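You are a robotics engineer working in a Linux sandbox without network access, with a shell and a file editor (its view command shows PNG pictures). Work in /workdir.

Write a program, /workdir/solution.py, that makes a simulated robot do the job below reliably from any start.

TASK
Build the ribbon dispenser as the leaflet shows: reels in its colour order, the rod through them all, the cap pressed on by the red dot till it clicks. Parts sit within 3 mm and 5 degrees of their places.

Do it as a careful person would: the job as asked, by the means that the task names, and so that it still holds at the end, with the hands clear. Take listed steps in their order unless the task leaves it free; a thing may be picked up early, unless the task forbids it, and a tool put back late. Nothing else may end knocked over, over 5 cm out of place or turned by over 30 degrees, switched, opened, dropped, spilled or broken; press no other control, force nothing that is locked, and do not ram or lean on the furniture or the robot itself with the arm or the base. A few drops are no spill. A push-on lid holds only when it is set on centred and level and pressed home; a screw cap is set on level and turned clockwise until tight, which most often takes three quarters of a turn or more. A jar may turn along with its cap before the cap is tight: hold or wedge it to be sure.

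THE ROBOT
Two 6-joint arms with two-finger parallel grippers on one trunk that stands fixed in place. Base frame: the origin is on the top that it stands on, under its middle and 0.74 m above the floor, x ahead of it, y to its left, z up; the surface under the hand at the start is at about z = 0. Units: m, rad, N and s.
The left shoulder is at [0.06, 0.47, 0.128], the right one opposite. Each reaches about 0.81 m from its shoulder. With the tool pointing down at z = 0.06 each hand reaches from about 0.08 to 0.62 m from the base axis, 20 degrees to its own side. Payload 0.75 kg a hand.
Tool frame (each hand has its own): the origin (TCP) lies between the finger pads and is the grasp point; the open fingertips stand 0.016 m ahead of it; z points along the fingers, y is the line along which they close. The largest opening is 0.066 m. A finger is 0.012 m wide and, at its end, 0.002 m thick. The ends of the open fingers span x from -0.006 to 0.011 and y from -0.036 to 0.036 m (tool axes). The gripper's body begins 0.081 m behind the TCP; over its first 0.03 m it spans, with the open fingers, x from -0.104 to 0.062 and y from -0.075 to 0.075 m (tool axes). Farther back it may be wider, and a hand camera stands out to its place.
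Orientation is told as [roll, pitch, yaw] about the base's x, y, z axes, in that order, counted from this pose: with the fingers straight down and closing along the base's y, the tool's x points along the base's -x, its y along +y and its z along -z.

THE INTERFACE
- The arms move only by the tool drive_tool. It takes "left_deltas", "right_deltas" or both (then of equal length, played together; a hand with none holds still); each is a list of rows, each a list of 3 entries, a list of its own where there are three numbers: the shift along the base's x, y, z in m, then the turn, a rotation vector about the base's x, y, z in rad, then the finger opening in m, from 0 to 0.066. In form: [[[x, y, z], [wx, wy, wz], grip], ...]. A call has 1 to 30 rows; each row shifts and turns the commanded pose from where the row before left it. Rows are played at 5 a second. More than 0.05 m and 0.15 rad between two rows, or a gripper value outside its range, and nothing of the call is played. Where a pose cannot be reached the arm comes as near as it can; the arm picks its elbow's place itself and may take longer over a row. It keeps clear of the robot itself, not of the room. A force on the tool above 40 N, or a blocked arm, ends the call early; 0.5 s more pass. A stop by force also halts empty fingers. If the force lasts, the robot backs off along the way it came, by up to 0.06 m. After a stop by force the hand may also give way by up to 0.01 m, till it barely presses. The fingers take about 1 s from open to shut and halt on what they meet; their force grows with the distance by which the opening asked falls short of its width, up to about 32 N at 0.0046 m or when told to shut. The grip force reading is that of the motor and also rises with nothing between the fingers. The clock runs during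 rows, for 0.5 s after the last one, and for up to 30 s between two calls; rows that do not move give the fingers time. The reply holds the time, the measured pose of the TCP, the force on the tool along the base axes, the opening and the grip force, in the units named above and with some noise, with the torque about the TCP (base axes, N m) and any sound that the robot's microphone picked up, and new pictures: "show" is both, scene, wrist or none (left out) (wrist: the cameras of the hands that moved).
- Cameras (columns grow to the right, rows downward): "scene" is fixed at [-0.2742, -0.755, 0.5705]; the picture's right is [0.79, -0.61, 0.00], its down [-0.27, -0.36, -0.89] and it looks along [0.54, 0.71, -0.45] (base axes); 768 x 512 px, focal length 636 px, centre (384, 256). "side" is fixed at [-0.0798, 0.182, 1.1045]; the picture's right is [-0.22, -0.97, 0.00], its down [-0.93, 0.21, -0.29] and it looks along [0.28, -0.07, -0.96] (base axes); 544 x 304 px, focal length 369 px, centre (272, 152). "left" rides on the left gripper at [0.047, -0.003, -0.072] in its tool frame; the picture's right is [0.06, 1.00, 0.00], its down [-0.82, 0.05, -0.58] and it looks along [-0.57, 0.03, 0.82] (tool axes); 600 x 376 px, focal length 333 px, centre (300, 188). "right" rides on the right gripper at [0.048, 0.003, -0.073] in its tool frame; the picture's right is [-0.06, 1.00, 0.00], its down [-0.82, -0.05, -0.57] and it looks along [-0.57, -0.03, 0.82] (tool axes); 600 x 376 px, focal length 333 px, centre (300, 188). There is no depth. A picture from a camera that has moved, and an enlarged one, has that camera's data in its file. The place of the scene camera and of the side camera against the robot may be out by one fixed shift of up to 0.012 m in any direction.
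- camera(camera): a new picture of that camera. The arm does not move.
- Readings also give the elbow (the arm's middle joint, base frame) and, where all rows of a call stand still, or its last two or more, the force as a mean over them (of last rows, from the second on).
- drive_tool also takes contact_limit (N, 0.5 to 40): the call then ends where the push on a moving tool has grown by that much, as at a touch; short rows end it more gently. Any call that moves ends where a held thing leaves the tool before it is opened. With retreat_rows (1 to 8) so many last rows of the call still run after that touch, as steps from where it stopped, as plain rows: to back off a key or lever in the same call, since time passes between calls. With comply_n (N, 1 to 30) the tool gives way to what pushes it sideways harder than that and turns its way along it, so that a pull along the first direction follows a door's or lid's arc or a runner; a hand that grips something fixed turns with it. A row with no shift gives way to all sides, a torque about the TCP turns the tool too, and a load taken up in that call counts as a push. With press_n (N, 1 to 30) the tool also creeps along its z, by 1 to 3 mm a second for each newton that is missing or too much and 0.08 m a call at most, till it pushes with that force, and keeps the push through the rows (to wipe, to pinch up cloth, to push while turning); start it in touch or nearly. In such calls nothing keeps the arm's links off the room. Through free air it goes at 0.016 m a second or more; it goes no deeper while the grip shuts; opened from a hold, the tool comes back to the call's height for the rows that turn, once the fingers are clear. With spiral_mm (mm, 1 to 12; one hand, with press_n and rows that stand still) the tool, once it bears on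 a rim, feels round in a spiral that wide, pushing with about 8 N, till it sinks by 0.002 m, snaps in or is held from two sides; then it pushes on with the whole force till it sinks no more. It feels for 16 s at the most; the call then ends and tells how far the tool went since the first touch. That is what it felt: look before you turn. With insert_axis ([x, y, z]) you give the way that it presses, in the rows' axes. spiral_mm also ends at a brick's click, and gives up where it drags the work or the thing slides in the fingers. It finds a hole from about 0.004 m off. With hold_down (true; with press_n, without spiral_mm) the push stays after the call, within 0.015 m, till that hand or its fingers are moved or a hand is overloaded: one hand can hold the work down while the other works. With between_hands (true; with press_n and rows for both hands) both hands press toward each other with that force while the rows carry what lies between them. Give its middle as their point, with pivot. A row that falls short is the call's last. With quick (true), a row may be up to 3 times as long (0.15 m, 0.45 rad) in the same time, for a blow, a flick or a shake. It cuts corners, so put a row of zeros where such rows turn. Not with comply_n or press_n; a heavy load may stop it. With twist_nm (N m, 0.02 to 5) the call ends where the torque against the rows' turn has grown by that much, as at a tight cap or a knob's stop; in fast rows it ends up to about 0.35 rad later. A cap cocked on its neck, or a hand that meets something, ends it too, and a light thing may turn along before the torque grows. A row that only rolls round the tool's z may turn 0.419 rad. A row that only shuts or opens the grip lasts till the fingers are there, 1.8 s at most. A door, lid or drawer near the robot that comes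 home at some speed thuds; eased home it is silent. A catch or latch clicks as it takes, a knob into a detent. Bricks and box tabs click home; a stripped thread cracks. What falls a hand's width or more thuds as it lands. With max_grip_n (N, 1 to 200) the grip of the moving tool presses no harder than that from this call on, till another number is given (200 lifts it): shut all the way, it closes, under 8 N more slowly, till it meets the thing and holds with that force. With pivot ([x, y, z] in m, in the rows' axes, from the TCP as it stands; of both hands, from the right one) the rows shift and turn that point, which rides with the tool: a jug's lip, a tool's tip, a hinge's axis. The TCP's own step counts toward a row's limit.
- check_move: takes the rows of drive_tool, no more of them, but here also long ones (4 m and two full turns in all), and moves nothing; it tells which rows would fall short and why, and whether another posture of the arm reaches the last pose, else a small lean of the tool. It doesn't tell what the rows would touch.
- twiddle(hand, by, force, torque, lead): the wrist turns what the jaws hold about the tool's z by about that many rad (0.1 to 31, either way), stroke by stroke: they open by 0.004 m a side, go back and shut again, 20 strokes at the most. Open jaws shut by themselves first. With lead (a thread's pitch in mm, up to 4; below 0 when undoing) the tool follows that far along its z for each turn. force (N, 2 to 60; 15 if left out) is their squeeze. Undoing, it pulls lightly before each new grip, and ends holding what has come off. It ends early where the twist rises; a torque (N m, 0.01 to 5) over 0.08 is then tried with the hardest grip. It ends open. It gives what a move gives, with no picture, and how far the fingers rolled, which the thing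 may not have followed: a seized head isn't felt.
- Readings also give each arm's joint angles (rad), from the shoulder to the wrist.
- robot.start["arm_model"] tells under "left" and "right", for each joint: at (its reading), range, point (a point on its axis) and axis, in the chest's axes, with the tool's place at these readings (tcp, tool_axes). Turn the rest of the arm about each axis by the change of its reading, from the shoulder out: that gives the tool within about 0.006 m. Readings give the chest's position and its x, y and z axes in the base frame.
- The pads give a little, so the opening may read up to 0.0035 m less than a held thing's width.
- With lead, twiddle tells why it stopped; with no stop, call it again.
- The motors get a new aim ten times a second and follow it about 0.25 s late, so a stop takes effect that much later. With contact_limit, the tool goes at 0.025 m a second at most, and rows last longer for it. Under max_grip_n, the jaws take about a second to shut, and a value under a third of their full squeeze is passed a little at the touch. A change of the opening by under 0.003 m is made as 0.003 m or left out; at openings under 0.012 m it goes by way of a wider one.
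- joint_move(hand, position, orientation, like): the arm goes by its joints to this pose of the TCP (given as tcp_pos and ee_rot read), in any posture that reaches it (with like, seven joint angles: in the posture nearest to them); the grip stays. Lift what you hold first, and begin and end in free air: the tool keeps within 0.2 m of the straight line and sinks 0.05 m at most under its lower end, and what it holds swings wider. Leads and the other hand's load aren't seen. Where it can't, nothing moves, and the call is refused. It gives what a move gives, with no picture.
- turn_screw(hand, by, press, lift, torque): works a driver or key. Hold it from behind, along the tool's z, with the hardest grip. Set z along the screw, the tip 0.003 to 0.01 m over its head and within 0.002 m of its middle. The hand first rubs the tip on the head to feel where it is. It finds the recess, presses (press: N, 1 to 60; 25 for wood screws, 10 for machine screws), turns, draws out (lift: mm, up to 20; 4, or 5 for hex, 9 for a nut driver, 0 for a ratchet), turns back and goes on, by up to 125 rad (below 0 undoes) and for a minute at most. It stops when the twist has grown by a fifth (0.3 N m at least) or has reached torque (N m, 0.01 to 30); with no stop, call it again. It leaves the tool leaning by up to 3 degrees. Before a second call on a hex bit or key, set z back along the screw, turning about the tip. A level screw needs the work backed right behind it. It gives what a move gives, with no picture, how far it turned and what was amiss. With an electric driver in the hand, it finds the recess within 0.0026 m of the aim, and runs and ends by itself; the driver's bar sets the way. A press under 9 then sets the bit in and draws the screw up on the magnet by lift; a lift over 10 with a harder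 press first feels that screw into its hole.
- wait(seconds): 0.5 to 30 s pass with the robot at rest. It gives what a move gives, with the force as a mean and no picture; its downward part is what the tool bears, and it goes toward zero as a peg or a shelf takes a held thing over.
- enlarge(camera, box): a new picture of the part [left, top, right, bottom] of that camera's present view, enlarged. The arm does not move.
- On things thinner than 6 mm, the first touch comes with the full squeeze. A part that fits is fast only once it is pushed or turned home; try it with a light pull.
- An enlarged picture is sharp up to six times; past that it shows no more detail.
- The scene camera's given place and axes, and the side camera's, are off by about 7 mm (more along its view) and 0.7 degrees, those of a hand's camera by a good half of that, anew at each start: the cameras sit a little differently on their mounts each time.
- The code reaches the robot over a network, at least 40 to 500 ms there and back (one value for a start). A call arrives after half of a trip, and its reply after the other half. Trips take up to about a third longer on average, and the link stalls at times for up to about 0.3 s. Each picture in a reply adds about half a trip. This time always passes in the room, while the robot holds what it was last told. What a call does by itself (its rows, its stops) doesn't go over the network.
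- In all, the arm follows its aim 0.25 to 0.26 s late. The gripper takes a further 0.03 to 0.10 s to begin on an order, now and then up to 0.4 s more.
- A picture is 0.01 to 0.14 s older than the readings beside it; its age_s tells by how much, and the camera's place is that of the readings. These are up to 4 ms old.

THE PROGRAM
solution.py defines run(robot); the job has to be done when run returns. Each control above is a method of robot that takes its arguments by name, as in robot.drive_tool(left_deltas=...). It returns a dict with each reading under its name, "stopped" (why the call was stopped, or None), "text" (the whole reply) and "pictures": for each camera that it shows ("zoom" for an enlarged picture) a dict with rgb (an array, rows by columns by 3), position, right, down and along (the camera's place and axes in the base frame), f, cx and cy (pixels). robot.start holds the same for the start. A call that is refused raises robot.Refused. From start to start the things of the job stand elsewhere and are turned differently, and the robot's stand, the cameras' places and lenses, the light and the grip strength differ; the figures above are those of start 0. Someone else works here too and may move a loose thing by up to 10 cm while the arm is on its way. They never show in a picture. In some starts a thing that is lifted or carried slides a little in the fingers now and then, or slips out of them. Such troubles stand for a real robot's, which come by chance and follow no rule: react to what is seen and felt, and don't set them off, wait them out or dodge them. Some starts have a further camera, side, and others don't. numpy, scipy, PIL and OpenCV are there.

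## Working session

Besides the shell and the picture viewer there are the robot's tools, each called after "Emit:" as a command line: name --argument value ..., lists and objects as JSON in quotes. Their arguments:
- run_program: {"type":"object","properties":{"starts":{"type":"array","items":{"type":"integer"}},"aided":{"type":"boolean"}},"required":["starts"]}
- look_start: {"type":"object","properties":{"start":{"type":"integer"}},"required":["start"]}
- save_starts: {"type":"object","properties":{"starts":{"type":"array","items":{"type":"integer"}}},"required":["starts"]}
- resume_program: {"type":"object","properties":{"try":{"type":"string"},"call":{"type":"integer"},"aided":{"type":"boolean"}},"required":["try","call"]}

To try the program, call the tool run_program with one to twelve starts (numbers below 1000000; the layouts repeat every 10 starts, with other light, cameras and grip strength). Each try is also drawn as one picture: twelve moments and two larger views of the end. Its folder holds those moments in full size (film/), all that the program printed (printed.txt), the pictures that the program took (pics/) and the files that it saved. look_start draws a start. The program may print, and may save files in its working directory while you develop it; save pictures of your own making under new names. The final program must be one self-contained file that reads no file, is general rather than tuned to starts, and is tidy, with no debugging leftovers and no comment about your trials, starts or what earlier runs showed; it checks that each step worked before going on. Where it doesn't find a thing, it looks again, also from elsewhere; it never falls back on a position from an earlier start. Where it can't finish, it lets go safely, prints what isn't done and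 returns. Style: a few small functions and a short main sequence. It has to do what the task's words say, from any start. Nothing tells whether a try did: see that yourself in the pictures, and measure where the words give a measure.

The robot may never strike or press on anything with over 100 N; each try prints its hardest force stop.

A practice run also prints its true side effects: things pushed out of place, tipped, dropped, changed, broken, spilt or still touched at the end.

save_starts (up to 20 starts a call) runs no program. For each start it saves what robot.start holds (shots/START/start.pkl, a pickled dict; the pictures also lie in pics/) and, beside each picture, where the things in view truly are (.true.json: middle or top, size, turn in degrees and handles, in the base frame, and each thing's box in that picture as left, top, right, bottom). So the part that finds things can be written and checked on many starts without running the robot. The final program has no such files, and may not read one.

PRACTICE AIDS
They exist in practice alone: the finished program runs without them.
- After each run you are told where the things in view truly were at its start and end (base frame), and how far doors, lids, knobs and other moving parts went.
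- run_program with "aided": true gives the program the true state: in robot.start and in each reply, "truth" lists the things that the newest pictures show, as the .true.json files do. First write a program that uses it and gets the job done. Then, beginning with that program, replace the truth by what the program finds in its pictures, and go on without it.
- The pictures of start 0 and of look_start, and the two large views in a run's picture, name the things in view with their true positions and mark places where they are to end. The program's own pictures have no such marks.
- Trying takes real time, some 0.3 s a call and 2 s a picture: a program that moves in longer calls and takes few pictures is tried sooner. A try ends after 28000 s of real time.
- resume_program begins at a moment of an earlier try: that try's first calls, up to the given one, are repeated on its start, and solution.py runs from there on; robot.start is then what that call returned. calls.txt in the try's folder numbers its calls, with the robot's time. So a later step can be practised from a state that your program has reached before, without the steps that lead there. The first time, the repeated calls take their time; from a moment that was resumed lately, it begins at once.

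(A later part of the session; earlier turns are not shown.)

```bash
cd /workdir && cat src/f_bench.py src/d_arm.py
```

```text
# ---------------------------------------------------------------- what is where

REEL_ORDER = ("red", "yellow", "green", "blue")
AXIS = shift(0, 10, 48.5)
ARM_DOUBT = np.r_[[0.03] * 6, 1, 1, 1, 0.01, 0.01, 0.01]
SHAFT_HOLD, KNOB_HOLD = (52, 0, 6), (-15, 0, 0)


@dataclass(eq=False)
class Part:
    """A part of the kit. It lies loose at a pose, is in a hand, or is on the base at a pose in the base's frame."""

    name: str
    shape: Shape
    colour: str
    heights: tuple      # of its origin: on its rest, and on the bare table
    width: float        # between the fingers
    holds: list         # the tool's place on it, its lean and its roll round the part, the best first
    seat: np.ndarray    # its place in the base's frame
    play: tuple         # how freely it lies there
    clear: tuple        # the offset from the seat at which it is clear of everything
    pose = on_base = in_hand = hand = taken = None


def kit():
    def holds(place, leans, roll=0):
        return [(place, lean, roll) for lean in leans]

    cheeks = [Part("cheek", CHEEK, "pale", (49, 41), 56, holds((0, 0, -3), (20, 25, 30, 15, 35, 10, 0)),
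                   AXIS @ shift(x), (0.5, 0.3, 0.5, 0.5, 1, 0.5), (x / 40, 0, 35)) for x in (-80, 80)]
    reel_holds = holds((0, 0, 3), (20, 25, 15, 30)) + holds((0, 0, 10), (15, 5, -10), -28) + holds((0, 0, 3), (10, 0))
    reels = [Part(f"{colour} reel", REEL, colour, (38, 28), 55, reel_holds,
                  AXIS @ shift(x), (2, 0.5, 0.5, 1, 1.5, 1.5), (-6 * int(x / 60), 0, 70))
             for colour, x in zip(REEL_ORDER, (-60, -20, 20, 60))]
    rod = Part("rod", ROD, "dark", (24, 11), 8, holds(SHAFT_HOLD, (15, 10, 20, 5, 0, -5)),
               AXIS @ shift(-86), (3, 1, 1.5, 1, 1, 0.7), (-222, 0, 0))
    cap = Part("cap", CAP, "red", (20, 11), 22, holds((4, 0, 12.5), (20, 15, 10, 5, 0, -5, -10)),
               AXIS @ shift(99), (3, 1, 1, 1, 2, 2), (35, 0, 0))
    bar = Part("guide bar", BAR, "dark", (24, 6), 18, holds((0, 0, 13.5), (5, 0, 10, -5, 15, -10)),
               shift(0, -39, 27), (0.7, 0.7, 3, 2, 2, 0.5), (0, -4, 45))
    return cheeks, reels, rod, cap, bar


class Bench:
    def __init__(self, robot):
        self.left, self.right = Arm(robot, "left"), Arm(robot, "right")
        self.cheeks, self.reels, self.rod, self.cap, self.bar = kit()
        self.parts = [*self.cheeks, *self.reels, self.rod, self.cap, self.bar]
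        self.base, self.level, self.helper, self.lost = None, None, None, True
        self.doubt = np.diag(np.r_[ARM_DOUBT, ARM_DOUBT, 100, 100, 1] ** 2)

    def where(self, part):
        if part.hand:
            return part.hand.at @ part.in_hand
        return part.pose if part.on_base is None else self.base @ part.on_base

    def off_seat(self, part):
        """How far the part is from its place, in millimetres and degrees."""
        return twist(inv(self.base @ part.seat) @ self.where(part)) / RADIANS

    def threaded(self, part):
        return part is self.rod and self.off_seat(part)[0] > -183 and np.linalg.norm(self.off_seat(part)[1:3]) < 15

    def other(self, arm):
        return self.left if arm is self.right else self.right

    def held(self, arm):
        return next((part for part in self.parts if part.hand is arm), None)

    def placed(self):
        return [part for part in self.parts if part.on_base is not None]

    def assembly(self):
        """The base and what is on it, as one shape."""
        shape = Shape().add(BASE, pose())
        for part in self.placed():
            shape.add(part.shape, part.on_base)
        return shape

    def covers(self, but=()):
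        """Everything known that may hide something from a camera."""
        bodies = [Body(part.shape, self.where(part)) for part in self.parts
                  if part not in but and self.where(part) is not None]
        bodies += [Body(BASE, self.base)] if self.base is not None and BASE not in but else []
        return [Body(hand_cover(arm.opening), arm.at) for arm in (self.left, self.right)] + bodies

    def learn(self, arm, seen):
        """The base lies flat and mostly stays put: what a sight of it says against that is an error of the arm."""
        if self.level is None:
            self.level = shift(*seen.pose[:2, 3]) @ turn(Z, heading(seen.pose))
        tool, slopes = arm.at, np.zeros((6, 27))
        own = np.hstack([arm.chain(arm.joints + arm.errors[:6])[1], np.kron(np.eye(2), tool[:3, :3])])
        own[:3] += np.cross(own[3:].T, seen.pose[:3, 3] - tool[:3, 3]).T
        slopes[:, np.arange(12) + 12 * (arm is self.right)], slopes[[0, 1, 5], [24, 25, 26]] = -own, 1
        to_base = np.kron(np.eye(2), self.level[:3, :3].T)
        slopes, miss = to_base @ slopes, to_base @ way(self.level, seen.pose)
        noise = np.diag((2 * seen.doubt) ** 2 + (RADIANS * [0.4, 0.4, 0.4, 0.15, 0.15, 0.15]) ** 2)
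        for push in ([0.3, 0.3, 0.002], [100, 100, 1]):
            doubt = self.doubt + np.diag(np.r_[np.zeros(24), push] ** 2)
            weights = np.linalg.inv(slopes @ doubt @ slopes.T + noise)
            say("   learn", arm.side, miss / RADIANS, "chi", miss @ weights @ miss)
            if miss @ weights @ miss < 25:
                gain = doubt @ slopes.T @ weights
                step, self.doubt = gain @ miss, doubt - gain @ slopes @ doubt
                self.left.errors, self.right.errors = self.left.errors + step[:12], self.right.errors + step[12:24]
                self.level = moved(self.level, np.r_[step[24:26], 0, 0, 0, step[26]])
                break
        self.base = arm.at @ inv(tool) @ seen.pose

    def sight(self, arm, slack=2, sweep=True):
        """A picture by this hand, in which the base is found; its camera's pose is given in the base's frame."""
        view, slack, at = arm.look(), slack * np.array([1, 1, 1, 0.3, 0.3, 0.5]), self.base
        covers = self.covers(but=[BASE, *self.placed()])
        if sweep:
            guesses = around(at, (-18, -12, -6, 0, 6, 12, 18), (-12, -6, 0, 6, 12))
            whole = best_fit([view], self.assembly(), guesses, covers, slack, good=0.87)
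            say(f"   whole {whole.match:.2f}/{whole.seen:.0f}")
            if whole.match < 0.6:
                note("lost", view, [whole], covers)
                self.lost = True
                raise Trouble("the base is not where it was")
            at = whole.pose
        base = Body(BASE, at, slack)
        bodies = [base, *(Body(part.shape, at @ part.on_base, part.play, base) for part in self.placed())]
        fit([view], bodies, covers, (5, 3) if sweep else (10, 5, 3))
        note(f"sight {arm.side} {tw(inv(self.base) @ base.pose).round(1)}", view, bodies, covers)
        view.pose = inv(base.pose) @ view.pose
        self.learn(arm, base)
        return view

    def measure(self, part, views, guesses, slack):
        """Fit a part that is in a hand or on the base to the pictures. Tells whether they show it."""
        body = best_fit(views, part.shape, guesses, self.covers(but=[part]), slack)
        for view in views: note(f"measure {part.name} {tw(inv(guesses[0]) @ body.pose).round(1)}", view, [body], self.covers(but=[part]))
        shown = body.match > 0.65 and body.seen > 20
        if shown and part.hand:
            part.in_hand = inv(part.hand.at) @ body.pose
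        elif shown:
            part.on_base = inv(self.base) @ body.pose
        return shown

    def watch(self, arm):
        """See where the base is, and how the part in this hand sits in it; the helper adds a second picture."""
        views = [self.sight(self.helper), self.sight(arm, sweep=False)] if self.helper else [self.sight(arm)]
        for view in views:
            view.pose = self.base @ view.pose
        part = self.held(arm)
        if part and not self.threaded(part):
            size = np.linalg.norm(carry(part.in_hand, part.shape.dots[:, :3]), axis=1).max()
            slips = around(self.where(part), (-5, 0, 5), (0,), (-4, 0, 4, 8), np.arange(-2, 3) * 280 / size, arm.at)
            if not self.measure(part, views, slips, (2, 0.7, 2, 1.5, 3, 1.5)):
                raise Trouble(f"the {part.name} is not seen in the fingers")
        return views


# ---------------------------------------------------------------- the arms

OPEN = 66.0
JOINTS = [0, 1, 3, 4, 5, 6]
DEAD_BAND = np.array([3, 17, 7.5, 1.3, 3.2, 1.5]) / 1000
CAMERA_MOUNT = {"left": untwist(np.array([47.6, -3.0, -73.3, -0.490, -0.461, 1.459])),
                "right": untwist(np.array([47.5, 2.9, -74.0, -0.469, -0.498, 1.574]))}


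class Trouble(Exception):
    """A step did not work."""


class Arm:
    """One arm. Its poses are true ones: the readings with the errors of the joints and the tool taken out."""

    def __init__(self, robot, side):
        self.robot, self.side = robot, side
        model, chest = robot.start["arm_model"][side], 1000 * np.array(robot.start["chest position"])
        self.pivots, self.axes = 1000 * np.array(model["point"])[JOINTS] + chest, unit(np.array(model["axis"])[JOINTS])
        self.zero, self.limits = np.array(model["at"])[JOINTS], np.array(model["range"])[JOINTS]
        self.home = pose(1000 * np.array(model["tcp"]) + chest,
                         Rotation.from_matrix(np.transpose(model["tool_axes"])).as_matrix())
        self.errors, self.sag, self.band = np.zeros(12), np.zeros(6), DEAD_BAND.copy()
        self.grip, self.eye, self.mounted, self.clicked = OPEN, CAMERA_MOUNT[side], False, False
        self.read(robot.start)
        self.aim = self.joints

    def chain(self, joints):
        """The tool's pose at these joint angles, and how it moves with each of them."""
        frame, pivots, axes = np.eye(4), [], []
        for pivot, axis, angle in zip(self.pivots, self.axes, joints - self.zero):
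            pivots.append(carry(frame, pivot))
            axes.append(frame[:3, :3] @ axis)
            frame = frame @ pose(pivot, spin(angle * axis)) @ pose(-pivot)
        tool = frame @ self.home
        return tool, np.vstack([np.cross(axes, tool[:3, 3] - pivots).T, np.transpose(axes)])

    def solve(self, goal, joints):
        for _ in range(20):
            tool, slopes = self.chain(joints)
            step = np.linalg.solve(slopes, way(tool, goal))
            joints = joints + step / max(1, np.abs(step).max() / 0.3)
            if np.abs(step).max() < 1e-4:
                return joints
        raise Trouble(f"the {self.side} arm does not reach far enough")

    def read(self, reply):
        axes = Rotation.from_euler("xyz", reply[f"{self.side}_ee_rot"]).as_matrix() @ np.diag([-1, 1, -1])
        told = pose(1000 * np.array(reply[f"{self.side}_tcp_pos"]), axes)
        self.joints = self.solve(told, np.array(reply[f"{self.side}_joint angles"])[JOINTS])
        self.opening, self.force = 1000 * reply[f"{self.side}_opening"], np.array(reply[f"{self.side}_force"])
        self.clicked |= any(sound in str(reply.get("heard")) for sound in ("snap", "click"))

    def tool(self, joints):
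        return self.chain(joints + self.errors[:6])[0] @ untwist(self.errors[6:])

    @property
    def at(self):
        return self.tool(self.joints)

    def path(self, goals, pace=25):
        """The joint readings, row by row, along straight lines through these poses."""
        start, path = self.at, [self.joints]
        for goal in goals:
            step = way(start, goal)
            count = int(max(np.linalg.norm(step[:3]), 250 * np.linalg.norm(step[3:])) / pace) + 1
            for share in np.arange(1, count + 1) / count:
                tool = moved(start, share * step) @ inv(untwist(self.errors[6:]))
                path.append(self.solve(tool, path[-1] + self.errors[:6]) - self.errors[:6])
            start = goal
        if np.any(path[1:] < self.limits[:, 0] + 0.02) or np.any(path[1:] > self.limits[:, 1] - 0.02):
            raise Trouble(f"a joint of the {self.side} arm is at its end")

    def rows(self, aims, whole=False):
        tools, rows = [self.chain(aim)[0] for aim in (self.aim, *aims)], []
        for start, end in zip(tools, tools[1:]):
            step = way(start, end) * [0.001, 0.001, 0.001, 1, 1, 1]
            count = 1 if whole else int(max(np.linalg.norm(step[:3]) / 0.049, np.linalg.norm(step[3:]) / 0.149)) + 1
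            rows += [[(step[:3] / count).tolist(), (step[3:] / count).tolist(), self.grip / 1000]] * count
        return rows

    def reaches(self, *goals):
        try:
            rows = self.rows([self.path(goals[:count + 1])[-1] + self.sag for count in range(len(goals))], whole=True)
        except Trouble:
            return False
        return "would fall short" not in self.robot.check_move(**{f"{self.side}_deltas": rows})["text"]

    def move(self, *goals, pace=25, free=True):
        """Go through the poses. Each joint's aim leads by its dead band; in free air, sag and band are learnt."""
        path = self.path(goals, pace)
        steps = np.diff(path, axis=0)
        senses = np.sign(steps) * (np.abs(steps) > 0.0005)
        aims = list(path[1:] + senses * self.band)
        play({self: np.array([path[0] + senses[0] * self.band, *aims, aims[-1], aims[-1], path[-1]]) + self.sag})
        if free:
            miss = np.clip((path[-1] - self.joints) * np.abs(senses[-1]), -0.025, 0.025)
            far = np.abs(path[-1] - path[0]).max() > 0.1
            self.sag = self.sag + (0.8 if far else 0.5) * miss
            self.band = np.clip(self.band + 0.1 * senses[-1] * miss * (not far), 0.6 * DEAD_BAND, 1.6 * DEAD_BAND)

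    def settle(self, *goals, within=1.2, pace=25):
        """Go through the poses and end close to the last one, unless something is in the way."""
        sag = self.sag
        self.move(*goals, pace=pace)
        for _ in range(7):
            distance, angle = gap(self.at, goals[-1])
            if self.force[2] > 16 and distance > 2:
                self.sag = sag
                raise Trouble(f"the {self.side} hand met something")
            if max(distance, 2 * angle) < within:
                break
            self.move(goals[-1])

    def relax(self):
        play({self: [self.joints + self.sag] * 3})

    def fingers(self, opening):
        self.grip = opening
        play({self: [self.aim] * 3})

    def look(self):
        return View(self.robot.camera(camera=self.side)["pictures"][self.side], self.at @ self.eye)


def play(plans):
    """Move the arms together through their joint aims."""
    robot, rows = next(iter(plans)).robot, {arm: arm.rows(aims) for arm, aims in plans.items()}
    for first in range(0, max(map(len, rows.values())), 30):
        reply = robot.drive_tool(**{f"{arm.side}_deltas": rows[arm][first:first + 30] for arm in plans})
        cut_short = reply["stopped"] or "out of reach" in reply["text"]
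        for arm, aims in plans.items():
            arm.read(reply)
            arm.aim = arm.joints if cut_short else aims[-1]
        if cut_short:
            raise Trouble(f"a move was cut short: {reply['stopped'] or 'out of reach'}")
```

```bash
cd /workdir && cat src/a_geom.py src/b_shapes.py src/c_fit.py src/e_see.py dev/z_debug.py
```

```text
import itertools
from contextlib import suppress
from dataclasses import dataclass

import cv2
import numpy as np
from scipy.spatial import ConvexHull
from scipy.spatial.transform import Rotation

X, Y, Z = np.eye(3)
RADIANS = np.r_[1, 1, 1, np.radians([1, 1, 1])]


# ---------------------------------------------------------------- poses (4 x 4, millimetres)

def pose(place=(0, 0, 0), axes=np.eye(3)):
    matrix = np.eye(4)
    matrix[:3, :3], matrix[:3, 3] = axes, place
    return matrix


def shift(x=0.0, y=0.0, z=0.0):
    return pose((x, y, z))


def spin(vector):
    return cv2.Rodrigues(np.asarray(vector, float))[0]


def turn(axis, degrees):
    return pose(axes=spin(np.radians(degrees) * axis))


def inv(matrix):
    return np.linalg.inv(matrix)


def carry(matrix, points):
    return np.asarray(points, float) @ matrix[:3, :3].T + matrix[:3, 3]


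def unit(vector):
    return vector / np.maximum(np.linalg.norm(vector, axis=-1, keepdims=True), 1e-12)


def twist(matrix):
    """A pose as a shift and a rotation vector."""
    return np.r_[matrix[:3, 3], Rotation.from_matrix(matrix[:3, :3]).as_rotvec()]


def untwist(step):
    return pose(step[:3], spin(step[3:]))


def way(start, end):
    """The shift and the rotation vector, both along the robot's axes, that lead from one pose to another."""
    return np.r_[end[:3, 3] - start[:3, 3], Rotation.from_matrix(end[:3, :3] @ start[:3, :3].T).as_rotvec()]


def moved(start, step):
    return pose(start[:3, 3] + step[:3], spin(step[3:]) @ start[:3, :3])


def gap(a, b):
    """The distance and the angle in degrees between two poses."""
    step = twist(inv(a) @ b)
    return np.linalg.norm(step[:3]), np.degrees(np.linalg.norm(step[3:]))


def around(at, xs=(0,), ys=(0,), zs=(0,), pitches=(0,), frame=None):
    """The pose, and a grid of poses round it along the axes of the frame (its own, if none is given)."""
    frame = at if frame is None else frame
    return [at] + [frame @ shift(x, y, z) @ turn(Y, pitch) @ inv(frame) @ at
                   for x, y, z, pitch in itertools.product(xs, ys, zs, pitches)]


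def heading(matrix):
    return np.degrees(np.arctan2(matrix[1, 0], matrix[0, 0]))


# ---------------------------------------------------------------- shapes

class Shape:
    """Convex solids, which hide what is behind them, and points along the edges that pictures show."""

    def __init__(self):
        self.solids, self.corners, self.dots = [], [], np.zeros((0, 14))

    def edge(self, a, b, face, other, smooth=False):
        count = max(1, round(np.linalg.norm(b - a) / 1.5))
        along = a + np.outer((np.arange(count) + 0.5) / count, b - a)
        rest = np.tile(np.r_[unit(b - a), face, other, smooth, np.linalg.norm(b - a) / count], (count, 1))
        self.dots = np.vstack([self.dots, np.hstack([along, rest])])

    def solid(self, points, edges=True, standing=False):
        hull = ConvexHull(points)
        self.solids.append(np.unique(hull.equations.round(6), axis=0))
        self.corners.append(hull.points[hull.vertices])
        for i, j in itertools.product(range(len(hull.simplices)), range(3)):
            face, other = hull.equations[[i, hull.neighbors[i, j]], :3]
            on_ground = standing and min(face[2], other[2]) < -0.99
            if edges and i < hull.neighbors[i, j] and face @ other < 0.9999 and not on_ground:
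                self.edge(*hull.points[np.delete(hull.simplices[i], j)], face, other, face @ other > 0.85)
        return self

    def box(self, xs, ys, zs, standing=True, edges=True):
        return self.solid(np.array(list(itertools.product(xs, ys, zs)), float), edges, standing)

    def lathe(self, centre, axis, profile, standing=False):
        return self.solid(np.vstack([ring(np.add(centre, at * axis), axis, r) for at, r in profile]), True, standing)

    def outline(self, points, face):
        points = np.asarray(points, float)
        for a, b in zip(points, np.roll(points, 1, axis=0)):
            self.edge(a, b, face, face)
        return self

    def add(self, other, at):
        axes = at[:3, :3].T
        for planes in other.solids:
            self.solids.append(np.c_[planes[:, :3] @ axes, planes[:, 3] - planes[:, :3] @ axes @ at[:3, 3]])
        self.corners += [carry(at, corners) for corners in other.corners]
        directions = other.dots[:, 3:12] @ np.kron(np.eye(3), axes)
        self.dots = np.vstack([self.dots, np.c_[carry(at, other.dots[:, :3]), directions, other.dots[:, 12:]]])
        return self


def ring(centre, axis, radius, count=40):
    angles = np.arange(count) * 2 * np.pi / count
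    return centre + radius * (np.outer(np.cos(angles), np.roll(axis, 1)) + np.outer(np.sin(angles), np.roll(axis, 2)))


def hidden(eye, points, bodies):
    """Which of the points lie in or behind one of the bodies, seen from the eye."""
    result = np.zeros(len(points), bool)
    for body in bodies:
        back = inv(body.pose)
        start, ends = carry(back, eye), carry(back, points)
        for planes in body.shape.solids:
            a = planes[:, :3] @ start + planes[:, 3] + 0.05
            b = ends @ planes[:, :3].T + planes[:, 3] + 0.05
            cross = a / np.where(np.abs(a - b) < 1e-9, 1e-9, a - b)
            enter = np.where(a > b, cross, 0).max(axis=1)
            leave = np.where(a <= b, cross, 1).min(axis=1)
            result |= (0 < enter) & (enter < np.minimum(leave, 1))
    return result


# ---------------------------------------------------------------- the kit (x runs along the rod, toward the red dot)

def base_shape():
    shape = Shape().box((-100, 100), (-50, 50), (0, 18)).outline(ring(np.array([89, -35, 18]), Z, 6.35), Z)
    for k in (-1, 1):
        shape.box((-73.35, 73.35), (10 + k * 17.1, 10 + k * 23.9), (18, 25.7))
        shape.outline([(k * x, 10 + y, 18) for x, y in [(73.7, -20.3), (86.3, -20.3), (86.3, 20.3), (73.7, 20.3)]], Z)
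        shape.lathe((k * 65, -39, 18), Z, [(0, 7), (3, 7)], standing=True)
        shape.lathe((k * 65, -39, 18), Z, [(3, 2.95), (14.7, 2.95), (17, 1.85)], standing=True)
    for x in (-39.85, 0, 39.85):
        shape.box((x - 5.55, x + 5.55), (-6.8, 26.8), (18, 28.5))
    return shape


def cheek_shape():
    """The origin is the middle of the hole."""
    arch = [(27.9 * np.cos(a), 27.9 * np.sin(a)) for a in np.linspace(0, np.pi, 13)] + [(-27.9, -31), (27.9, -31)]
    shape = Shape().solid(np.array([(x, y, z) for y, z in arch for x in (-5.95, 5.95)]))
    shape.box((-5.95, 5.95), (-20, 20), (-41, -31), standing=False)
    shape.dots = shape.dots[(np.abs(shape.dots[:, 2] + 31) > 0.1) | (np.abs(shape.dots[:, 1]) > 20.1)]
    return shape.outline(ring(5.95 * X, X, 5), X).outline(ring(-5.95 * X, X, 5), -X)


def reel_shape():
    shape = Shape().lathe((0, 0, 0), X, [(-10.5, 26.2), (10.5, 26.2)])
    for k in (-1, 1):
        shape.lathe((0, 0, 0), X, [(k * 12, 28), (k * 10.5, 28)])
        shape.outline(ring(k * 12 * X, X, 7.55), k * X).outline(ring(k * 12 * X, X, 15), k * X)
    return shape


def rod_shape():
    """The origin is where the shaft leaves the knob."""
    shape = Shape().lathe((0, 0, 0), X, [(0, 3.95), (185, 3.95), (187, 2.2)])
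    return shape.lathe((0, 0, 0), X, [(-26, 7), (-22, 11), (-3, 11), (0, 9)])


def cap_shape():
    return Shape().lathe((0, 0, 0), X, [(-12.5, 11), (8.5, 11), (12.5, 7)]).outline(ring(-12.5 * X, X, 4.5), -X)


def bar_shape():
    shape = Shape().box((-78, 78), (-9, 9), (-6, 6), standing=False)
    for x, k in itertools.product((-65, 65), (-1, 1)):
        shape.outline(ring(np.array([x, 0, 6 * k]), Z, 3.5), k * Z)
    return shape


def board_shape():
    shape = Shape().box((-125, -5), (-40, 40), (0, 18)).box((-5, 125), (-40, 40), (0, 7.8))
    return shape.box((15, 24.5), (-40, 40), (7.8, 18)).box((105.5, 115), (-40, 40), (7.8, 18))


def cradle_shape():
    shape = Shape().box((-125, 125), (-32, 32), (0, 6.5))
    return shape.box((-125, 125), (-23.9, -17.3), (6.5, 15.7)).box((-125, 125), (17.3, 23.9), (6.5, 15.7))


def rod_rest_shape():
    shape = Shape().box((-80, 80), (-20, 20), (0, 6.5))
    for x, k in itertools.product((-55, 55), (-1, 1)):
        shape.box((x - 5, x + 5), (k * 4.8, k * 20), (6.5, 24))
    return shape.box((-60, -50), (-5, 5), (6, 20), edges=False).box((50, 60), (-5, 5), (6, 20), edges=False)


def cap_rest_shape():
    shape = Shape().box((-20, 20), (-20, 20), (0, 8))
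    return shape.box((-20, 20), (-14, -8), (8, 12.5)).box((-20, 20), (8, 14), (8, 12.5))


def finger_shape(opening):
    """Both fingers in the tool's frame, as the hand's own camera sees them."""
    shape = Shape()
    for k in (-1, 1):
        def at(x, y, z):
            return np.array([x, k * (opening / 2 + y), z])
        for a, b in [(at(7.4, 0, 16), at(-2.4, 0, 16)), (at(-2.4, 0, 16), at(-20.7, 5.1, -34.2)),
                     (at(7.4, 1.85, 16), at(13.5, 15.2, -14.1))]:
            shape.edge(a, b, -Z, -Z)
    return shape


def hand_cover(opening):
    """The hand with a margin round it: no edge is looked for behind this."""
    shape = Shape().box((-106, 64), (-77, 77), (-250, -79), edges=False)
    for k in (-1, 1):
        wedge = [(x, y, 17) for x in (-3.5, 8.5) for y in (-1, 3)] + [(x, y, -35) for x in (-22, 19) for y in (4, 26)]
        knuckle = list(itertools.product((-30, 30), (4.5, 70), (-38, -60)))
        for points in (wedge, knuckle):
            shape.solid(np.array(points) * [1, k, 1] + k * opening / 2 * Y, edges=False)
    return shape


BASE, CHEEK, REEL, ROD, CAP, BAR = base_shape(), cheek_shape(), reel_shape(), rod_shape(), cap_shape(), bar_shape()
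BOARD, CRADLE, ROD_REST, CAP_REST = board_shape(), cradle_shape(), rod_rest_shape(), cap_rest_shape()


# ---------------------------------------------------------------- fitting shapes to pictures

class Body:
    """A shape at a pose. A fit may move it by about its slack (mm and degrees, own axes), and with its carrier."""

    def __init__(self, shape, at, slack=None, carrier=None):
        self.shape, self.pose, self.guess, self.slack, self.carrier = shape, at, at, slack, carrier
        self.match, self.seen, self.doubt = 0.0, 0.0, None


class View:
    """A picture and the pose of its camera (x to the right, y down, z ahead)."""

    def __init__(self, picture, at):
        self.pose, self.rgb = at, picture["rgb"]
        self.image = cv2.GaussianBlur(np.sqrt(self.rgb.astype(np.float32) + 4) * 16, (0, 0), 0.8)
        self.f, self.centre = picture["f"], np.array([picture["cx"], picture["cy"]]) - 0.5
        self.size = np.array(self.rgb.shape[1::-1])

    def project(self, points):
        local = carry(inv(self.pose), points)
        return self.f * local[..., :2] / np.maximum(local[..., 2:], 1e-3) + self.centre

    def inside(self, pixels, margin=0):
        return np.all((pixels >= margin) & (pixels <= self.size - 1 - margin), axis=-1)

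    def sample(self, pixels, image=None):
        pixels = pixels.astype(np.float32)
        image = self.image if image is None else image
        return cv2.remap(image, pixels[..., 0], pixels[..., 1], cv2.INTER_LINEAR, borderMode=cv2.BORDER_REPLICATE)


def visible_edges(view, body, bodies):
    """The body's edge points that the view shows: their own coordinates, pixel normals and pixel lengths."""
    dots = body.shape.dots
    to_eye = unit(carry(inv(body.pose), view.pose[:3, 3]) - dots[:, :3])
    front, other = (dots[:, 6:9] * to_eye).sum(1), (dots[:, 9:12] * to_eye).sum(1)
    dots = dots[np.where(dots[:, 12] > 0, front * other < 0, np.maximum(front, other) > 0.03)]
    dots = dots[view.inside(view.project(carry(body.pose, dots[:, :3])), 3)]
    dots = dots[~hidden(view.pose[:3, 3], carry(body.pose, dots[:, :3]), bodies)]
    pixels = view.project(carry(body.pose, dots[:, :3]))
    along = view.project(carry(body.pose, dots[:, :3] + dots[:, 3:6] * dots[:, 13:])) - pixels
    return dots[:, :3], unit(along[:, ::-1] * [1, -1]), np.linalg.norm(along, axis=1)


def edge_candidates(view, pixels, normals, reach):
    """The four strongest colour steps along each normal, as offsets in pixels and strengths."""
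    steps = np.arange(-reach - 1, reach + 1.01, 0.5)
    line = pixels[:, None] + steps[None, :, None] * normals[:, None]
    side = normals[:, None, ::-1] * [1, -1]
    colours = sum(view.sample(line + k * side) for k in (-1.5, 0, 1.5)) / 3
    slope = np.linalg.norm(colours[:, 2:] - colours[:, :-2], axis=2)
    before, here, after = slope[:, :-2], slope[:, 1:-1], slope[:, 2:]
    strength = np.where((here >= before) & (here > after), here, 0)
    offset = steps[2:-2] + 0.25 * (before - after) / np.minimum(before - 2 * here + after, -1e-6)
    best = np.argsort(-strength, axis=1)[:, :4]
    return np.take_along_axis(offset, best, 1), np.take_along_axis(strength, best, 1)


class Trace:
    """The edge points of one body in one view, with the places where the picture may show them."""

    def __init__(self, view, body, bodies, reach):
        self.view, self.body = view, body
        self.points, self.normals, length = visible_edges(view, body, bodies)
        self.share = np.minimum(length / 4, 1)
        if len(self.points):
            self.pixels = view.project(carry(body.pose, self.points))
            self.offsets, strength = edge_candidates(view, self.pixels, self.normals, reach)
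            self.trust = np.clip(strength - 1.5, 0, None) ** 2 / (strength ** 2 + 25)

    def misses(self, spread):
        """How far the likeliest colour step lies from each edge point, and how much it counts."""
        moved = ((self.view.project(carry(self.body.pose, self.points)) - self.pixels) * self.normals).sum(1)
        misses = self.offsets - moved[:, None]
        weights = self.trust * np.exp(-0.5 * (misses / spread) ** 2)
        rows, best = np.arange(len(misses)), weights.argmax(1)
        return misses[rows, best], weights[rows, best]

    def slopes(self, mover):
        """The pixels by which the edge points move along their normals as that body moves."""
        if mover not in (self.body, self.body.carrier):
            return np.zeros((len(self.points), 6))
        world = carry(self.body.pose, self.points)
        local = carry(inv(self.view.pose), world)
        pull = np.c_[self.normals, -(self.normals * local[:, :2]).sum(1) / local[:, 2]] * self.view.f / local[:, 2:]
        pull = pull @ self.view.pose[:3, :3].T @ mover.pose[:3, :3]
        return np.c_[pull, np.cross(carry(inv(mover.pose), world), pull)]


def fit(views, bodies, covers, reaches=(10, 5, 3)):
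    """Move the bodies until their edges lie on those in the pictures."""
    stiffness = np.concatenate([body.slack * RADIANS for body in bodies]) ** -2.0
    for reach in reaches:
        traces = [Trace(view, body, [*bodies, *covers], reach) for view in views for body in bodies]
        traces = [trace for trace in traces if len(trace.points)]
        for spread in reach * np.array([0.6, 0.5, 0.4, 0.3, 0.25, 0.25]):
            normal = np.diag(stiffness)
            right = -stiffness * np.concatenate([twist(inv(body.guess) @ body.pose) for body in bodies])
            for trace in traces:
                misses, weights = trace.misses(spread)
                slopes = np.hstack([trace.slopes(body) for body in bodies])
                weighted = slopes.T * weights * trace.share / spread ** 2
                normal, right = normal + weighted @ slopes, right + weighted @ misses
            for body, step in zip(bodies, np.linalg.solve(normal, right).reshape(-1, 6)):
                motion = body.pose @ untwist(step) @ inv(body.pose)
                body.pose = motion @ body.pose
                for load in (other for other in bodies if other.carrier is body):
                    load.pose, load.guess = motion @ load.pose, motion @ load.guess
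    for body, doubt in zip(bodies, np.sqrt(np.diag(np.linalg.inv(normal))).reshape(-1, 6)):
        own = [trace for trace in traces if trace.body is body]
        body.doubt, body.seen = doubt, sum(trace.share.sum() for trace in own)
        body.match = sum(trace.share @ np.minimum(3 * trace.misses(1.0)[1], 1) for trace in own) / max(body.seen, 1)


def fitted(views, shape, guess, covers, slack, reaches=(10, 5, 3)):
    body = Body(shape, guess, slack)
    fit(views, [body], covers, reaches)
    return body


def merit(body):
    return body.match * body.seen ** 0.25


def best_fit(views, shape, guesses, covers, slack, good=0.9):
    """Fit from the first guess and, unless that fits well, from the others: one of those must do clearly better."""
    body = fitted(views, shape, guesses[0], covers, slack)
    if body.match > good:
        return body
    rival = max((fitted(views, shape, guess, covers, slack) for guess in guesses[1:]), key=merit)
    return rival if merit(rival) > 1.05 * merit(body) and rival.match > body.match else body


# ---------------------------------------------------------------- finding things by colour and outline

HUES = {"red": (-2, 10, 0.35), "dark": (19, 10.5, 0.13), "pale": (34.5, 6.5, 0.18),
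        "yellow": (48, 8, 0.35), "green": (128, 25, 0.2), "blue": (223, 15, 0.3)}
TABLE = np.mgrid[-90:430:5, -520:520:5, :1].reshape(3, -1).T


def colour_mask(view, colour):
    """Where the picture has this colour, with the pale table top taken as white."""
    image = cv2.GaussianBlur(view.rgb.astype(np.float32), (0, 0), 1) + 1
    low, high = image.min(axis=2), image.max(axis=2)
    white = np.median(image[(low > 0.6 * high) & (low >= 0.75 * np.percentile(low, 97))], axis=0)
    hue, saturation, value = cv2.split(cv2.cvtColor(image / white, cv2.COLOR_RGB2HSV))
    middle, width, least = HUES[colour]
    return (np.abs((hue - middle + 180) % 360 - 180) < width) & (saturation > least) & (value > 0.08)


def silhouette(view, bodies):
    mask = np.zeros(view.rgb.shape[:2], np.uint8)
    for body in bodies:
        for corners in body.shape.corners:
            pixels = view.project(carry(body.pose, corners))
            if np.abs(pixels).max() < 1e5:
                cv2.fillConvexPoly(mask, cv2.convexHull(pixels.round().astype(np.int32)), 1)
    return mask > 0


def colour_evidence(view, colour, covers):
    """+1 where the picture has the colour, -1 where it has not, 0 behind the covers and on its rim."""
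    evidence = np.where(colour_mask(view, colour), 1, -1) * ~silhouette(view, covers)
    evidence[[0, -1]] = evidence[:, [0, -1]] = 0
    return evidence.astype(np.float32)


def probes(shape):
    """Points just inside a shape, and points on a wider outline round it."""
    dots = shape.dots[np.linspace(0, len(shape.dots) - 1, 90).astype(int)]
    inner = dots[:, :3] - 2.5 * unit(dots[:, 6:9] + dots[:, 9:12])
    low, high = dots[:, :3].min(axis=0), dots[:, :3].max(axis=0)
    return inner, (dots[:, :3] + 12 * (2 * dots[:, :3] - low - high) / (high - low) * [1, 1, 0.3])[::2]


def colour_guesses(view, shape, evidence, lie):
    """The poses, lying so on the table, at which the shape covers a patch of the colour best: some for each patch."""
    inner, outer = (carry(lie, points) for points in probes(shape))
    patches = cv2.connectedComponents((cv2.dilate(evidence, np.ones((7, 7))) > 0).astype(np.uint8))[1]
    places = TABLE[view.inside(view.project(TABLE + inner.mean(axis=0) * Z))]
    labels = patches[tuple(view.project(places + inner.mean(axis=0) * Z).astype(int).T[::-1])]
    places, labels = places[labels > 0], labels[labels > 0]
    turns = [turn(Z, yaw) @ shift(*-inner.mean(axis=0)[:2]) for yaw in range(0, 360, 10)] if len(places) else []
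    scores = np.array([sum(weight * view.sample(view.project(places[:, None] + carry(turned, points)), evidence).mean(axis=1)
                           for weight, points in ((1, inner), (-0.5, outer))) for turned in turns])
    guesses = []
    for label in sorted(set(labels), key=lambda label: -scores[:, labels == label].max())[:4]:
        own, ranked = [], np.where(labels == label, scores, 0)
        for i, j in zip(*np.unravel_index(np.argsort(-ranked, axis=None)[:300], ranked.shape)):
            guess = pose(places[j]) @ turns[i] @ lie
            if ranked[i, j] > 0.4 and len(own) < 8 and all(np.any(np.greater(gap(guess, g), (16, 15))) for g in own):
                own.append(guess)
        guesses += own
    return guesses


def search(view, shape, colour, height, covers, slack=(10, 10, 1, 1, 1, 8), whole=None):
    """The best fit of the shape (or of a whole that it carries) to a patch of its colour, apart from the covers."""
    def new(bodies):
        return [body for body in bodies if all(gap(body.pose, cover.pose)[0] > 20 for cover in covers)]

    guesses = colour_guesses(view, shape, colour_evidence(view, colour, covers), shift(z=height))
    rough = new(fitted([view], whole or shape, guess, covers, slack, (16, 10, 5, 3)) for guess in guesses)
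    steps = (-12, -6, 0, 6, 12)
    return max(new(best_fit([view], body.shape, around(body.pose, steps, steps), covers, slack, good=0.95)
                   for body in sorted(rough, key=merit)[-2:]), key=merit, default=None)


import pickle as _pickle, time as _time
np.set_printoptions(precision=2, suppress=True, linewidth=200, legacy='1.25')
_S = dict(n=0, calls=0, t=0, moves=[])
_LOG = open('log.txt', 'w')
def tw(T): return twist(T) / RADIANS
def say(*a): print(f"[c{_S['calls']} t{_S['t']:.0f} p{_time.process_time():.0f}]", *[round(float(x), 2) if isinstance(x, float) else x for x in a], flush=True, file=_LOG)
def _name(shape):
    return next((k for k, v in globals().items() if v is shape and k.isupper()), None)
def _pack(b, bodies):
    d = dict(b.__dict__); d['shape'] = _name(b.shape) or b.shape; d['carrier'] = bodies.index(b.carrier) if b.carrier in bodies else None
    if not isinstance(d['shape'], str): d['shape'] = dict(b.shape.__dict__)
    return d
def note(label, view, bodies, covers):
    _S['n'] += 1; bodies = list(bodies)
    say(f"#{_S['n']}", label, [f"{_name(b.shape)} {b.match:.2f}/{b.seen:.0f}" + (f" {tw(inv(b.guess) @ b.pose).round(1)}" if i == 0 or b.carrier is None else "") for i, b in enumerate(bodies)])
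    _pickle.dump(dict(label=label, jpg=cv2.imencode('.png', view.rgb)[1], f=view.f, centre=view.centre, pose=view.pose, bodies=[_pack(b, bodies) for b in bodies], covers=[_pack(b, []) for b in covers], truth=_S.get('truth')), open(f"n{_S['n']:03d}.pkl", 'wb'))
class _Spy:
    def __init__(self, robot): self._r = robot; self.start = robot.start; self.Refused = robot.Refused
    def __getattr__(self, name):
        f = getattr(self._r, name)
        def call(**kw):
            r = f(**kw); _S['calls'] += 1; _S['t'] = r.get('time_s', _S['t'])
            if r.get('truth'): _S['truth'] = r['truth']
            extra = {k: v for k, v in r.items() if not k.startswith(('left_', 'right_', 'chest', 'left joints', 'right joints')) and k not in ('text', 'pictures', 'truth', 'time_s') and v}
            extra.pop('stops so far', None)
            if extra and name != 'check_move': say('  <<', name, extra)
            if 'left the tool' in str(r.get('stopped')) and 'truth' in self.start:
                say('   DROP at', r['left_tcp_pos'], r['right_tcp_pos'])
                self._r.wait(seconds=2); _S['calls'] += 1
                for cam in ('left' if 'left hand' in r['stopped'] else 'right', 'scene'):
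                    T = self._r.camera(camera=cam)['truth']; _S['calls'] += 1
                    for t in (T['things'] if isinstance(T, dict) else T):
                        if any(w in t['name'] for w in ('cheek', 'satin', 'bar', 'reel rod', 'rod cap')): say('   DROP', cam, t['name'], t['centre'], t.get('yaw'), t.get('tilt'))
            return r
        return call
_move = Arm.move
def _logged(self, *goals, **kw):
    q0, band = self.joints, self.band
    _move(self, *goals, **kw)
    _S['moves'].append(dict(side=self.side, call=_S['calls'], q0=q0, q=self.joints, goal=goals[-1], at=self.at, band=band, kw=kw, aim=self.aim, err=self.errors, force=self.force, sag=self.sag))
Arm.move = _logged
_run = run
def run(robot):
    try: _run(_Spy(robot))
    finally: _pickle.dump(_S['moves'], open('moves.pkl', 'wb'))
_watch = Bench.watch
def _watched(self, arm, *a, **k):
    r = _watch(self, arm, *a, **k)
    for p in self.parts:
        if p.hand and _S.get('truth'):
            w = self.where(p) @ shift(80.5 if p is self.rod else 0, 0, -6.5 if p.shape is CHEEK else 0)
            T = _S['truth']; T = T['things'] if isinstance(T, dict) else T
            t = min(T, key=lambda t: np.linalg.norm(1e3 * np.array(t['centre']) - w[:3, 3]))
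            say('   truth', t['name'], 'est-true', w[:3, 3] - 1e3 * np.array(t['centre']), 'yaw', t['yaw'], 'tilt', t['tilt'], 'est pitch', np.degrees(np.arcsin(w[2, 0])))
    return r
Bench.watch = _watched
```

```bash
cd /workdir && ls runs | tail -15; grep -n "press\|TROUBLE\|<<\|entered cap" runs/021_start31/log.txt | cut -c1-230 | tail -70
```

```text
019_start37
019_start38
019_start39
019_start46
020_start30
021_start30
021_start31
021_start32
021_start33
021_start35
021_start37
021_start38
021_start39
021_start46
022_start32
426:[c364 t652 p56] entered cap [ 6.07  0.86 -0.44 -0.2   0.84  0.42] in hand [  -0.67   -0.03   13.11 -177.29   -0.39   29.85]
427:[c365 t654 p56] press [-0.16  0.38 -0.72 -0.13  0.11 -0.25] [ 5.73  1.18 -0.15 -0.1   0.96  0.38] [-5.83 -2.09 -2.91] [ 3.38 -1.06 -0.1 ]
428:[c366 t655 p56] press [ 0.14 -0.03  0.71 -0.62  0.15 -0.28] [ 5.01  0.82  0.03 -0.09  1.07  0.14] [-10.86  -3.4   -1.72] [ 4.79 -0.78  0.  ]
429:[c367 t656 p56] press [ 0.93  0.3   1.21 -0.51  0.15 -0.24] [3.8  1.39 0.78 0.2  0.96 0.15] [-12.46  -3.08  -0.82] [ 9.22 -4.36 -0.11]
430:[c368 t658 p56] press [ 0.93  0.9   0.08 -0.24  0.28 -0.41] [ 3.18  0.77 -0.58 -0.04  0.9   0.64] [-15.26  -3.43   0.07] [10.69 -6.59 -0.51]
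431:[c369 t659 p56] press [ 1.13  1.28 -0.65 -0.14  0.45 -0.54] [ 3.22  0.68 -0.77 -0.08  0.78  0.66] [-23.01  -5.71   2.86] [14.   -6.05  0.19]
432:[c370 t660 p56] press [ 1.12  1.29 -0.87 -0.14  0.57 -0.54] [ 3.24  0.73 -0.98 -0.23  0.51  0.04] [-24.19  -4.89   3.46] [17.18 -6.91  2.99]
433:[c371 t661 p56] press [ 1.3   1.19 -1.29 -0.14  0.74 -0.59] [ 3.21  0.62 -0.84 -0.37  0.52  0.61] [-29.4   -5.01   6.35] [19.39 -6.65  1.1 ]
434:[c372 t662 p56] press [ 1.4   1.13 -1.6  -0.14  0.74 -0.48] [ 3.11  0.71 -0.84 -0.52  0.5   0.26] [-28.82  -6.02   7.95] [19.63 -3.77  6.51]
435:[c373 t663 p56] press [ 3.84  1.36 -2.93 -0.07  0.29 -0.23] [ 2.84  0.74 -1.05 -0.51  0.44  0.14] [-20.15  -2.47   6.17] [23.21 -5.23  6.5 ]
436:[c374 t664 p56] press [ 3.76  0.77 -3.7  -0.24  0.22 -0.41] [ 2.36  0.78 -0.95 -0.35  0.4   0.6 ] [-22.98  -4.11   4.16] [23.2  -5.34  8.4 ]
437:[c375 t666 p56] press [ 4.86  0.99 -4.71 -0.35  0.33 -0.28] [ 1.23  0.71 -1.07 -0.31  0.52  0.58] [-27.98  -4.31   0.66] [25.72 -4.28  8.01]
438:[c376 t667 p56] press [ 4.62  1.16 -4.68 -0.35  0.74 -0.16] [-0.5   1.47 -0.7   0.07  0.97  0.83] [-29.37  -3.68  -0.74] [18.87 -1.36  7.31]
439:[c377 t668 p56] press [ 5.72  0.67 -3.94 -0.4   0.56 -0.36] [-0.73  1.33 -1.2  -0.09  1.01  0.6 ] [-25.66  -2.96   2.16] [24.51 -5.26  6.91]
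440:[c378 t669 p56] press [ 6.03  0.66 -3.72 -0.4   0.45 -0.36] [-1.17  1.04 -1.4  -0.27  0.86  0.28] [-28.97  -3.89  -0.54] [26.3  -5.58  5.21]
441:[c379 t670 p56] press [ 6.32  0.83 -3.44 -0.52  0.67 -0.4 ] [-1.68  0.79 -1.55  0.02  0.5  -0.05] [-33.76  -3.3   -0.94] [28.31 -5.11  2.81]
442:[c380 t672 p56] press [ 6.42  1.07 -3.34 -0.57  0.67 -0.25] [-2.65  0.73 -1.66  0.03  0.44  0.  ] [-30.98  -4.26   0.45] [28.29 -6.21  2.41]
443:[c381 t673 p56] press [ 7.12  1.56 -3.04 -0.24  0.57 -0.41] [-4.85  0.27 -1.72 -0.25  0.62  0.85] [-29.64  -2.08   1.16] [26.77 -7.87  0.4 ]
444:[c382 t674 p56] press [ 7.32  1.87 -3.04 -0.07  0.57 -0.45] [-5.11  0.42 -1.7  -0.5   0.48  0.66] [-36.48  -4.06  -1.45] [30.39 -6.53  0.01]
445:[c383 t675 p56] press [ 7.81  2.18 -2.96 -0.06  0.64 -0.1 ] [-5.2   0.63 -1.4  -0.5   0.48  0.66] [-31.82  -0.65   1.27] [28.99 -6.41  1.51]
446:[c384 t676 p56] press [ 8.1   0.95 -2.63 -0.22  0.46 -0.11] [-6.36  1.08 -1.23 -0.4   0.72  0.33] [-31.46  -2.95  -0.14] [29.43 -4.23  3.81]
447:[c385 t677 p56]   << drive_tool {'stopped': 'stopped in row 2 (left hand): the force on the tool passed its limit at 40 N (the readings are from after the stop); the commanded pose is now the measured one', 'heard': 'snap', 's
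448:[c385 t677 p56] TROUBLE cap a move was cut short: stopped in row 2 (left hand): the force on the tool passed its limit at 40 N (the readings are from after the stop); the commanded pose is now the measured one
449:[c389 t684 p56]   << drive_tool {'heard': 'pop'}
461:[c399 t700 p57] TROUBLE cap the cap is not in its place
```

```bash
cd /workdir && grep -n "press\|TROUBLE\|<<\|entered cap" runs/021_start30/log.txt | cut -c1-200 | tail -34; tail -12 runs/021_start32/log.txt | cut -c1-220
```

```text
458:[c369 t690 p78] entered cap [ 7.93 -0.13 -0.66  0.19  0.1   0.36] in hand [   0.47   -0.08   13.49 -177.43   -0.48   29.21]
459:[c370 t693 p78] press [ 0.48 -0.6   1.4   0.98 -0.   -0.44] [ 7.54 -0.14  0.24  0.2   0.1   0.36] [-4.08 -1.47 -1.6 ] [ 7.89 -2.88 -1.73]
460:[c371 t694 p78] press [ 1.07 -1.34  1.78  0.9   0.05 -0.18] [6.15 0.07 1.34 0.33 0.32 0.32] [-5.88 -1.64 -0.5 ] [ 9.14 -3.37 -1.84]
461:[c372 t695 p78] press [ 1.7  -2.48  1.29  0.99  0.28 -0.15] [ 5.52 -0.73  0.92  0.22  0.33  0.47] [-8.36 -4.08 -0.61] [10.13 -2.09  0.47]
462:[c373 t696 p78] press [ 2.49 -2.06  1.01  0.82  0.5  -0.22] [ 4.21 -0.34 -0.28  0.21  0.21  0.47] [-13.13  -5.72  -0.41] [ 9.46 -3.46  0.66]
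463:[c374 t698 p78] press [ 2.52 -2.07  0.84  0.59  0.66 -0.18] [ 3.88 -0.07 -0.48  0.21  0.21  0.47] [-12.9   -6.09  -1.22] [12.47 -3.47 -1.74]
464:[c375 t699 p78] press [ 2.25 -1.51  0.48  0.55  0.55 -0.08] [ 3.78  0.4  -0.86  0.31  0.04  0.14] [-10.49  -2.78   2.1 ] [17.78 -4.41  1.64]
465:[c376 t700 p78] press [ 2.26 -1.51 -0.27  0.44  0.67 -0.11] [ 3.73  0.53 -0.85  0.3  -0.19  0.01] [-13.34  -2.35   3.41] [18.19 -4.57  1.24]
466:[c377 t702 p78] press [ 2.31 -1.28 -0.43  0.63  0.56 -0.57] [ 3.56  0.56 -1.27  0.23 -0.25  0.49] [-17.59  -3.05   4.41] [22.92 -3.55  4.54]
467:[c378 t703 p78] press [ 2.22 -1.14 -0.71  0.72  0.78 -0.54] [ 3.23  0.55 -1.16  0.16 -0.47  0.45] [-18.32  -2.8    2.41] [25.52 -4.52  4.73]
468:[c379 t704 p78] press [ 2.72 -0.35 -0.42  1.    0.56 -0.44] [ 2.85  0.25 -1.28 -0.06 -0.45  0.41] [-14.44   0.96   3.33] [20.94 -2.64  6.45]
469:[c380 t706 p78] press [ 2.62 -0.43 -0.62  1.    0.56 -0.33] [ 2.1   0.26 -1.49 -0.05 -0.28  0.53] [-19.15  -0.26   1.93] [19.9  -2.34  7.65]
470:[c381 t707 p78] press [ 3.94 -1.63 -0.38  0.61  0.39 -0.05] [ 1.8   0.33 -1.59 -0.05 -0.28  0.53] [-20.75  -2.61   1.52] [24.06 -1.66  7.45]
471:[c382 t708 p78] press [ 5.04 -3.6  -0.19  0.49  0.38 -0.09] [-0.17  0.33 -1.36  0.5   0.15  0.08] [-19.12  -2.85  -1.49] [21.6  -2.28  5.85]
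472:[c383 t710 p78] press [ 5.52 -3.42  0.15  0.48  0.27  0.02] [-0.54  0.4  -1.56  0.49  0.03  0.13] [-23.73  -6.29  -0.8 ] [29.77 -3.73  4.23]
473:[c384 t711 p78] press [ 6.02 -3.3   0.55  0.48  0.27  0.02] [-1.78  0.39 -1.97  0.36 -0.19  0.16] [-24.77  -5.89   0.4 ] [29.84 -3.42  3.63]
474:[c385 t712 p78] press [ 7.57 -1.58  1.03  0.91  0.38 -0.13] [-2.32  0.33 -1.99  0.2   0.04  0.58] [-25.66  -6.06  -1.3 ] [27.73 -3.41  4.43]
475:[c386 t714 p78] press [ 7.76 -1.49  0.6   1.09  0.44 -0.64] [-2.62  0.37 -1.9   0.09  0.05  0.61] [-27.52  -7.55   1.2 ] [31.62 -3.14  2.43]
476:[c387 t715 p78] press [ 8.18 -1.35  0.11  0.75  0.66 -0.53] [-2.9   0.36 -1.8  -0.01 -0.04  0.19] [-31.82  -7.75   2.7 ] [29.64 -2.41  1.14]
477:[c388 t716 p78] press [ 8.27 -1.2   0.11  0.69  0.66 -0.38] [-4.11  0.36 -2.   -0.01 -0.04  0.13] [-33.86  -7.43   2.11] [32.99 -2.81  0.73]
478:[c389 t717 p78] press [ 8.26 -1.12  0.01  0.57  0.66 -0.07] [-4.91  0.35 -1.59  0.16 -0.06  0.24] [-30.44  -0.92   5.54] [32.67 -2.54  0.93]
479:[c390 t719 p78] press [ 8.72 -1.71  0.22  0.52  0.6  -0.2 ] [-5.14  0.29 -1.38  0.2  -0.29  0.21] [-32.86  -4.14   3.83] [34.08 -2.6   0.23]
480:[c391 t720 p78]   << drive_tool {'heard': 'snap'}
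481:[c391 t720 p78] press [10.54 -2.04  0.19  0.57  0.38 -0.18] [-7.22 -0.31 -1.    0.1  -0.22  0.18] [-31.25  -4.09   3.93] [26.54 -0.3   3.65]
[c400 t708 p62] #145 sight right [ 0.4 -1.1  0.  -0.1 -0.   0. ] ['BASE 0.96/229 [ 0.2  0.2  0.9  0.3 -0.1  0. ]', 'CHEEK 0.95/40', 'CHEEK 0.99/92', 'REEL 0.99/115', 'REEL 0.99/129', 'REEL 1.00/147', 'REEL 0.98/166', 'RO
[c400 t708 p62]    learn right [ 0.37 -0.98 -0.21 -0.23  0.07  0.01] chi 3.06
[c400 t708 p62] #146 measure cap [ 0.5  0.2 -0.7 -0.1  0.1 -0.3] ['CAP 0.94/73 [ 0.5  0.2 -0.7 -0.1  0.1 -0.3]']
[c400 t708 p62] placed cap True [ 0.48  0.19 -0.7  -0.06  0.14 -0.35]
[c405 t723 p62] helper left 45 [ 24.78 185.27 170.7 ]
[c410 t733 p66] #147 rest ['BOARD 0.91/264 [ 0.   0.   0.1 -0.  -0.   0. ]']
[c410 t733 p66] #148 guide bar ['BAR 0.93/91 [ 0.4  0.1 -0.  -0.  -0.   0. ]']
[c428 t733 p68] TROUBLE guide bar the guide bar is out of reach
[c448 t746 p70] TROUBLE guide bar the guide bar is out of reach
[c468 t755 p73] TROUBLE guide bar the guide bar is out of reach
[c488 t765 p75] TROUBLE guide bar the guide bar is out of reach
[c508 t774 p77] TROUBLE guide bar the guide bar is out of reach
```

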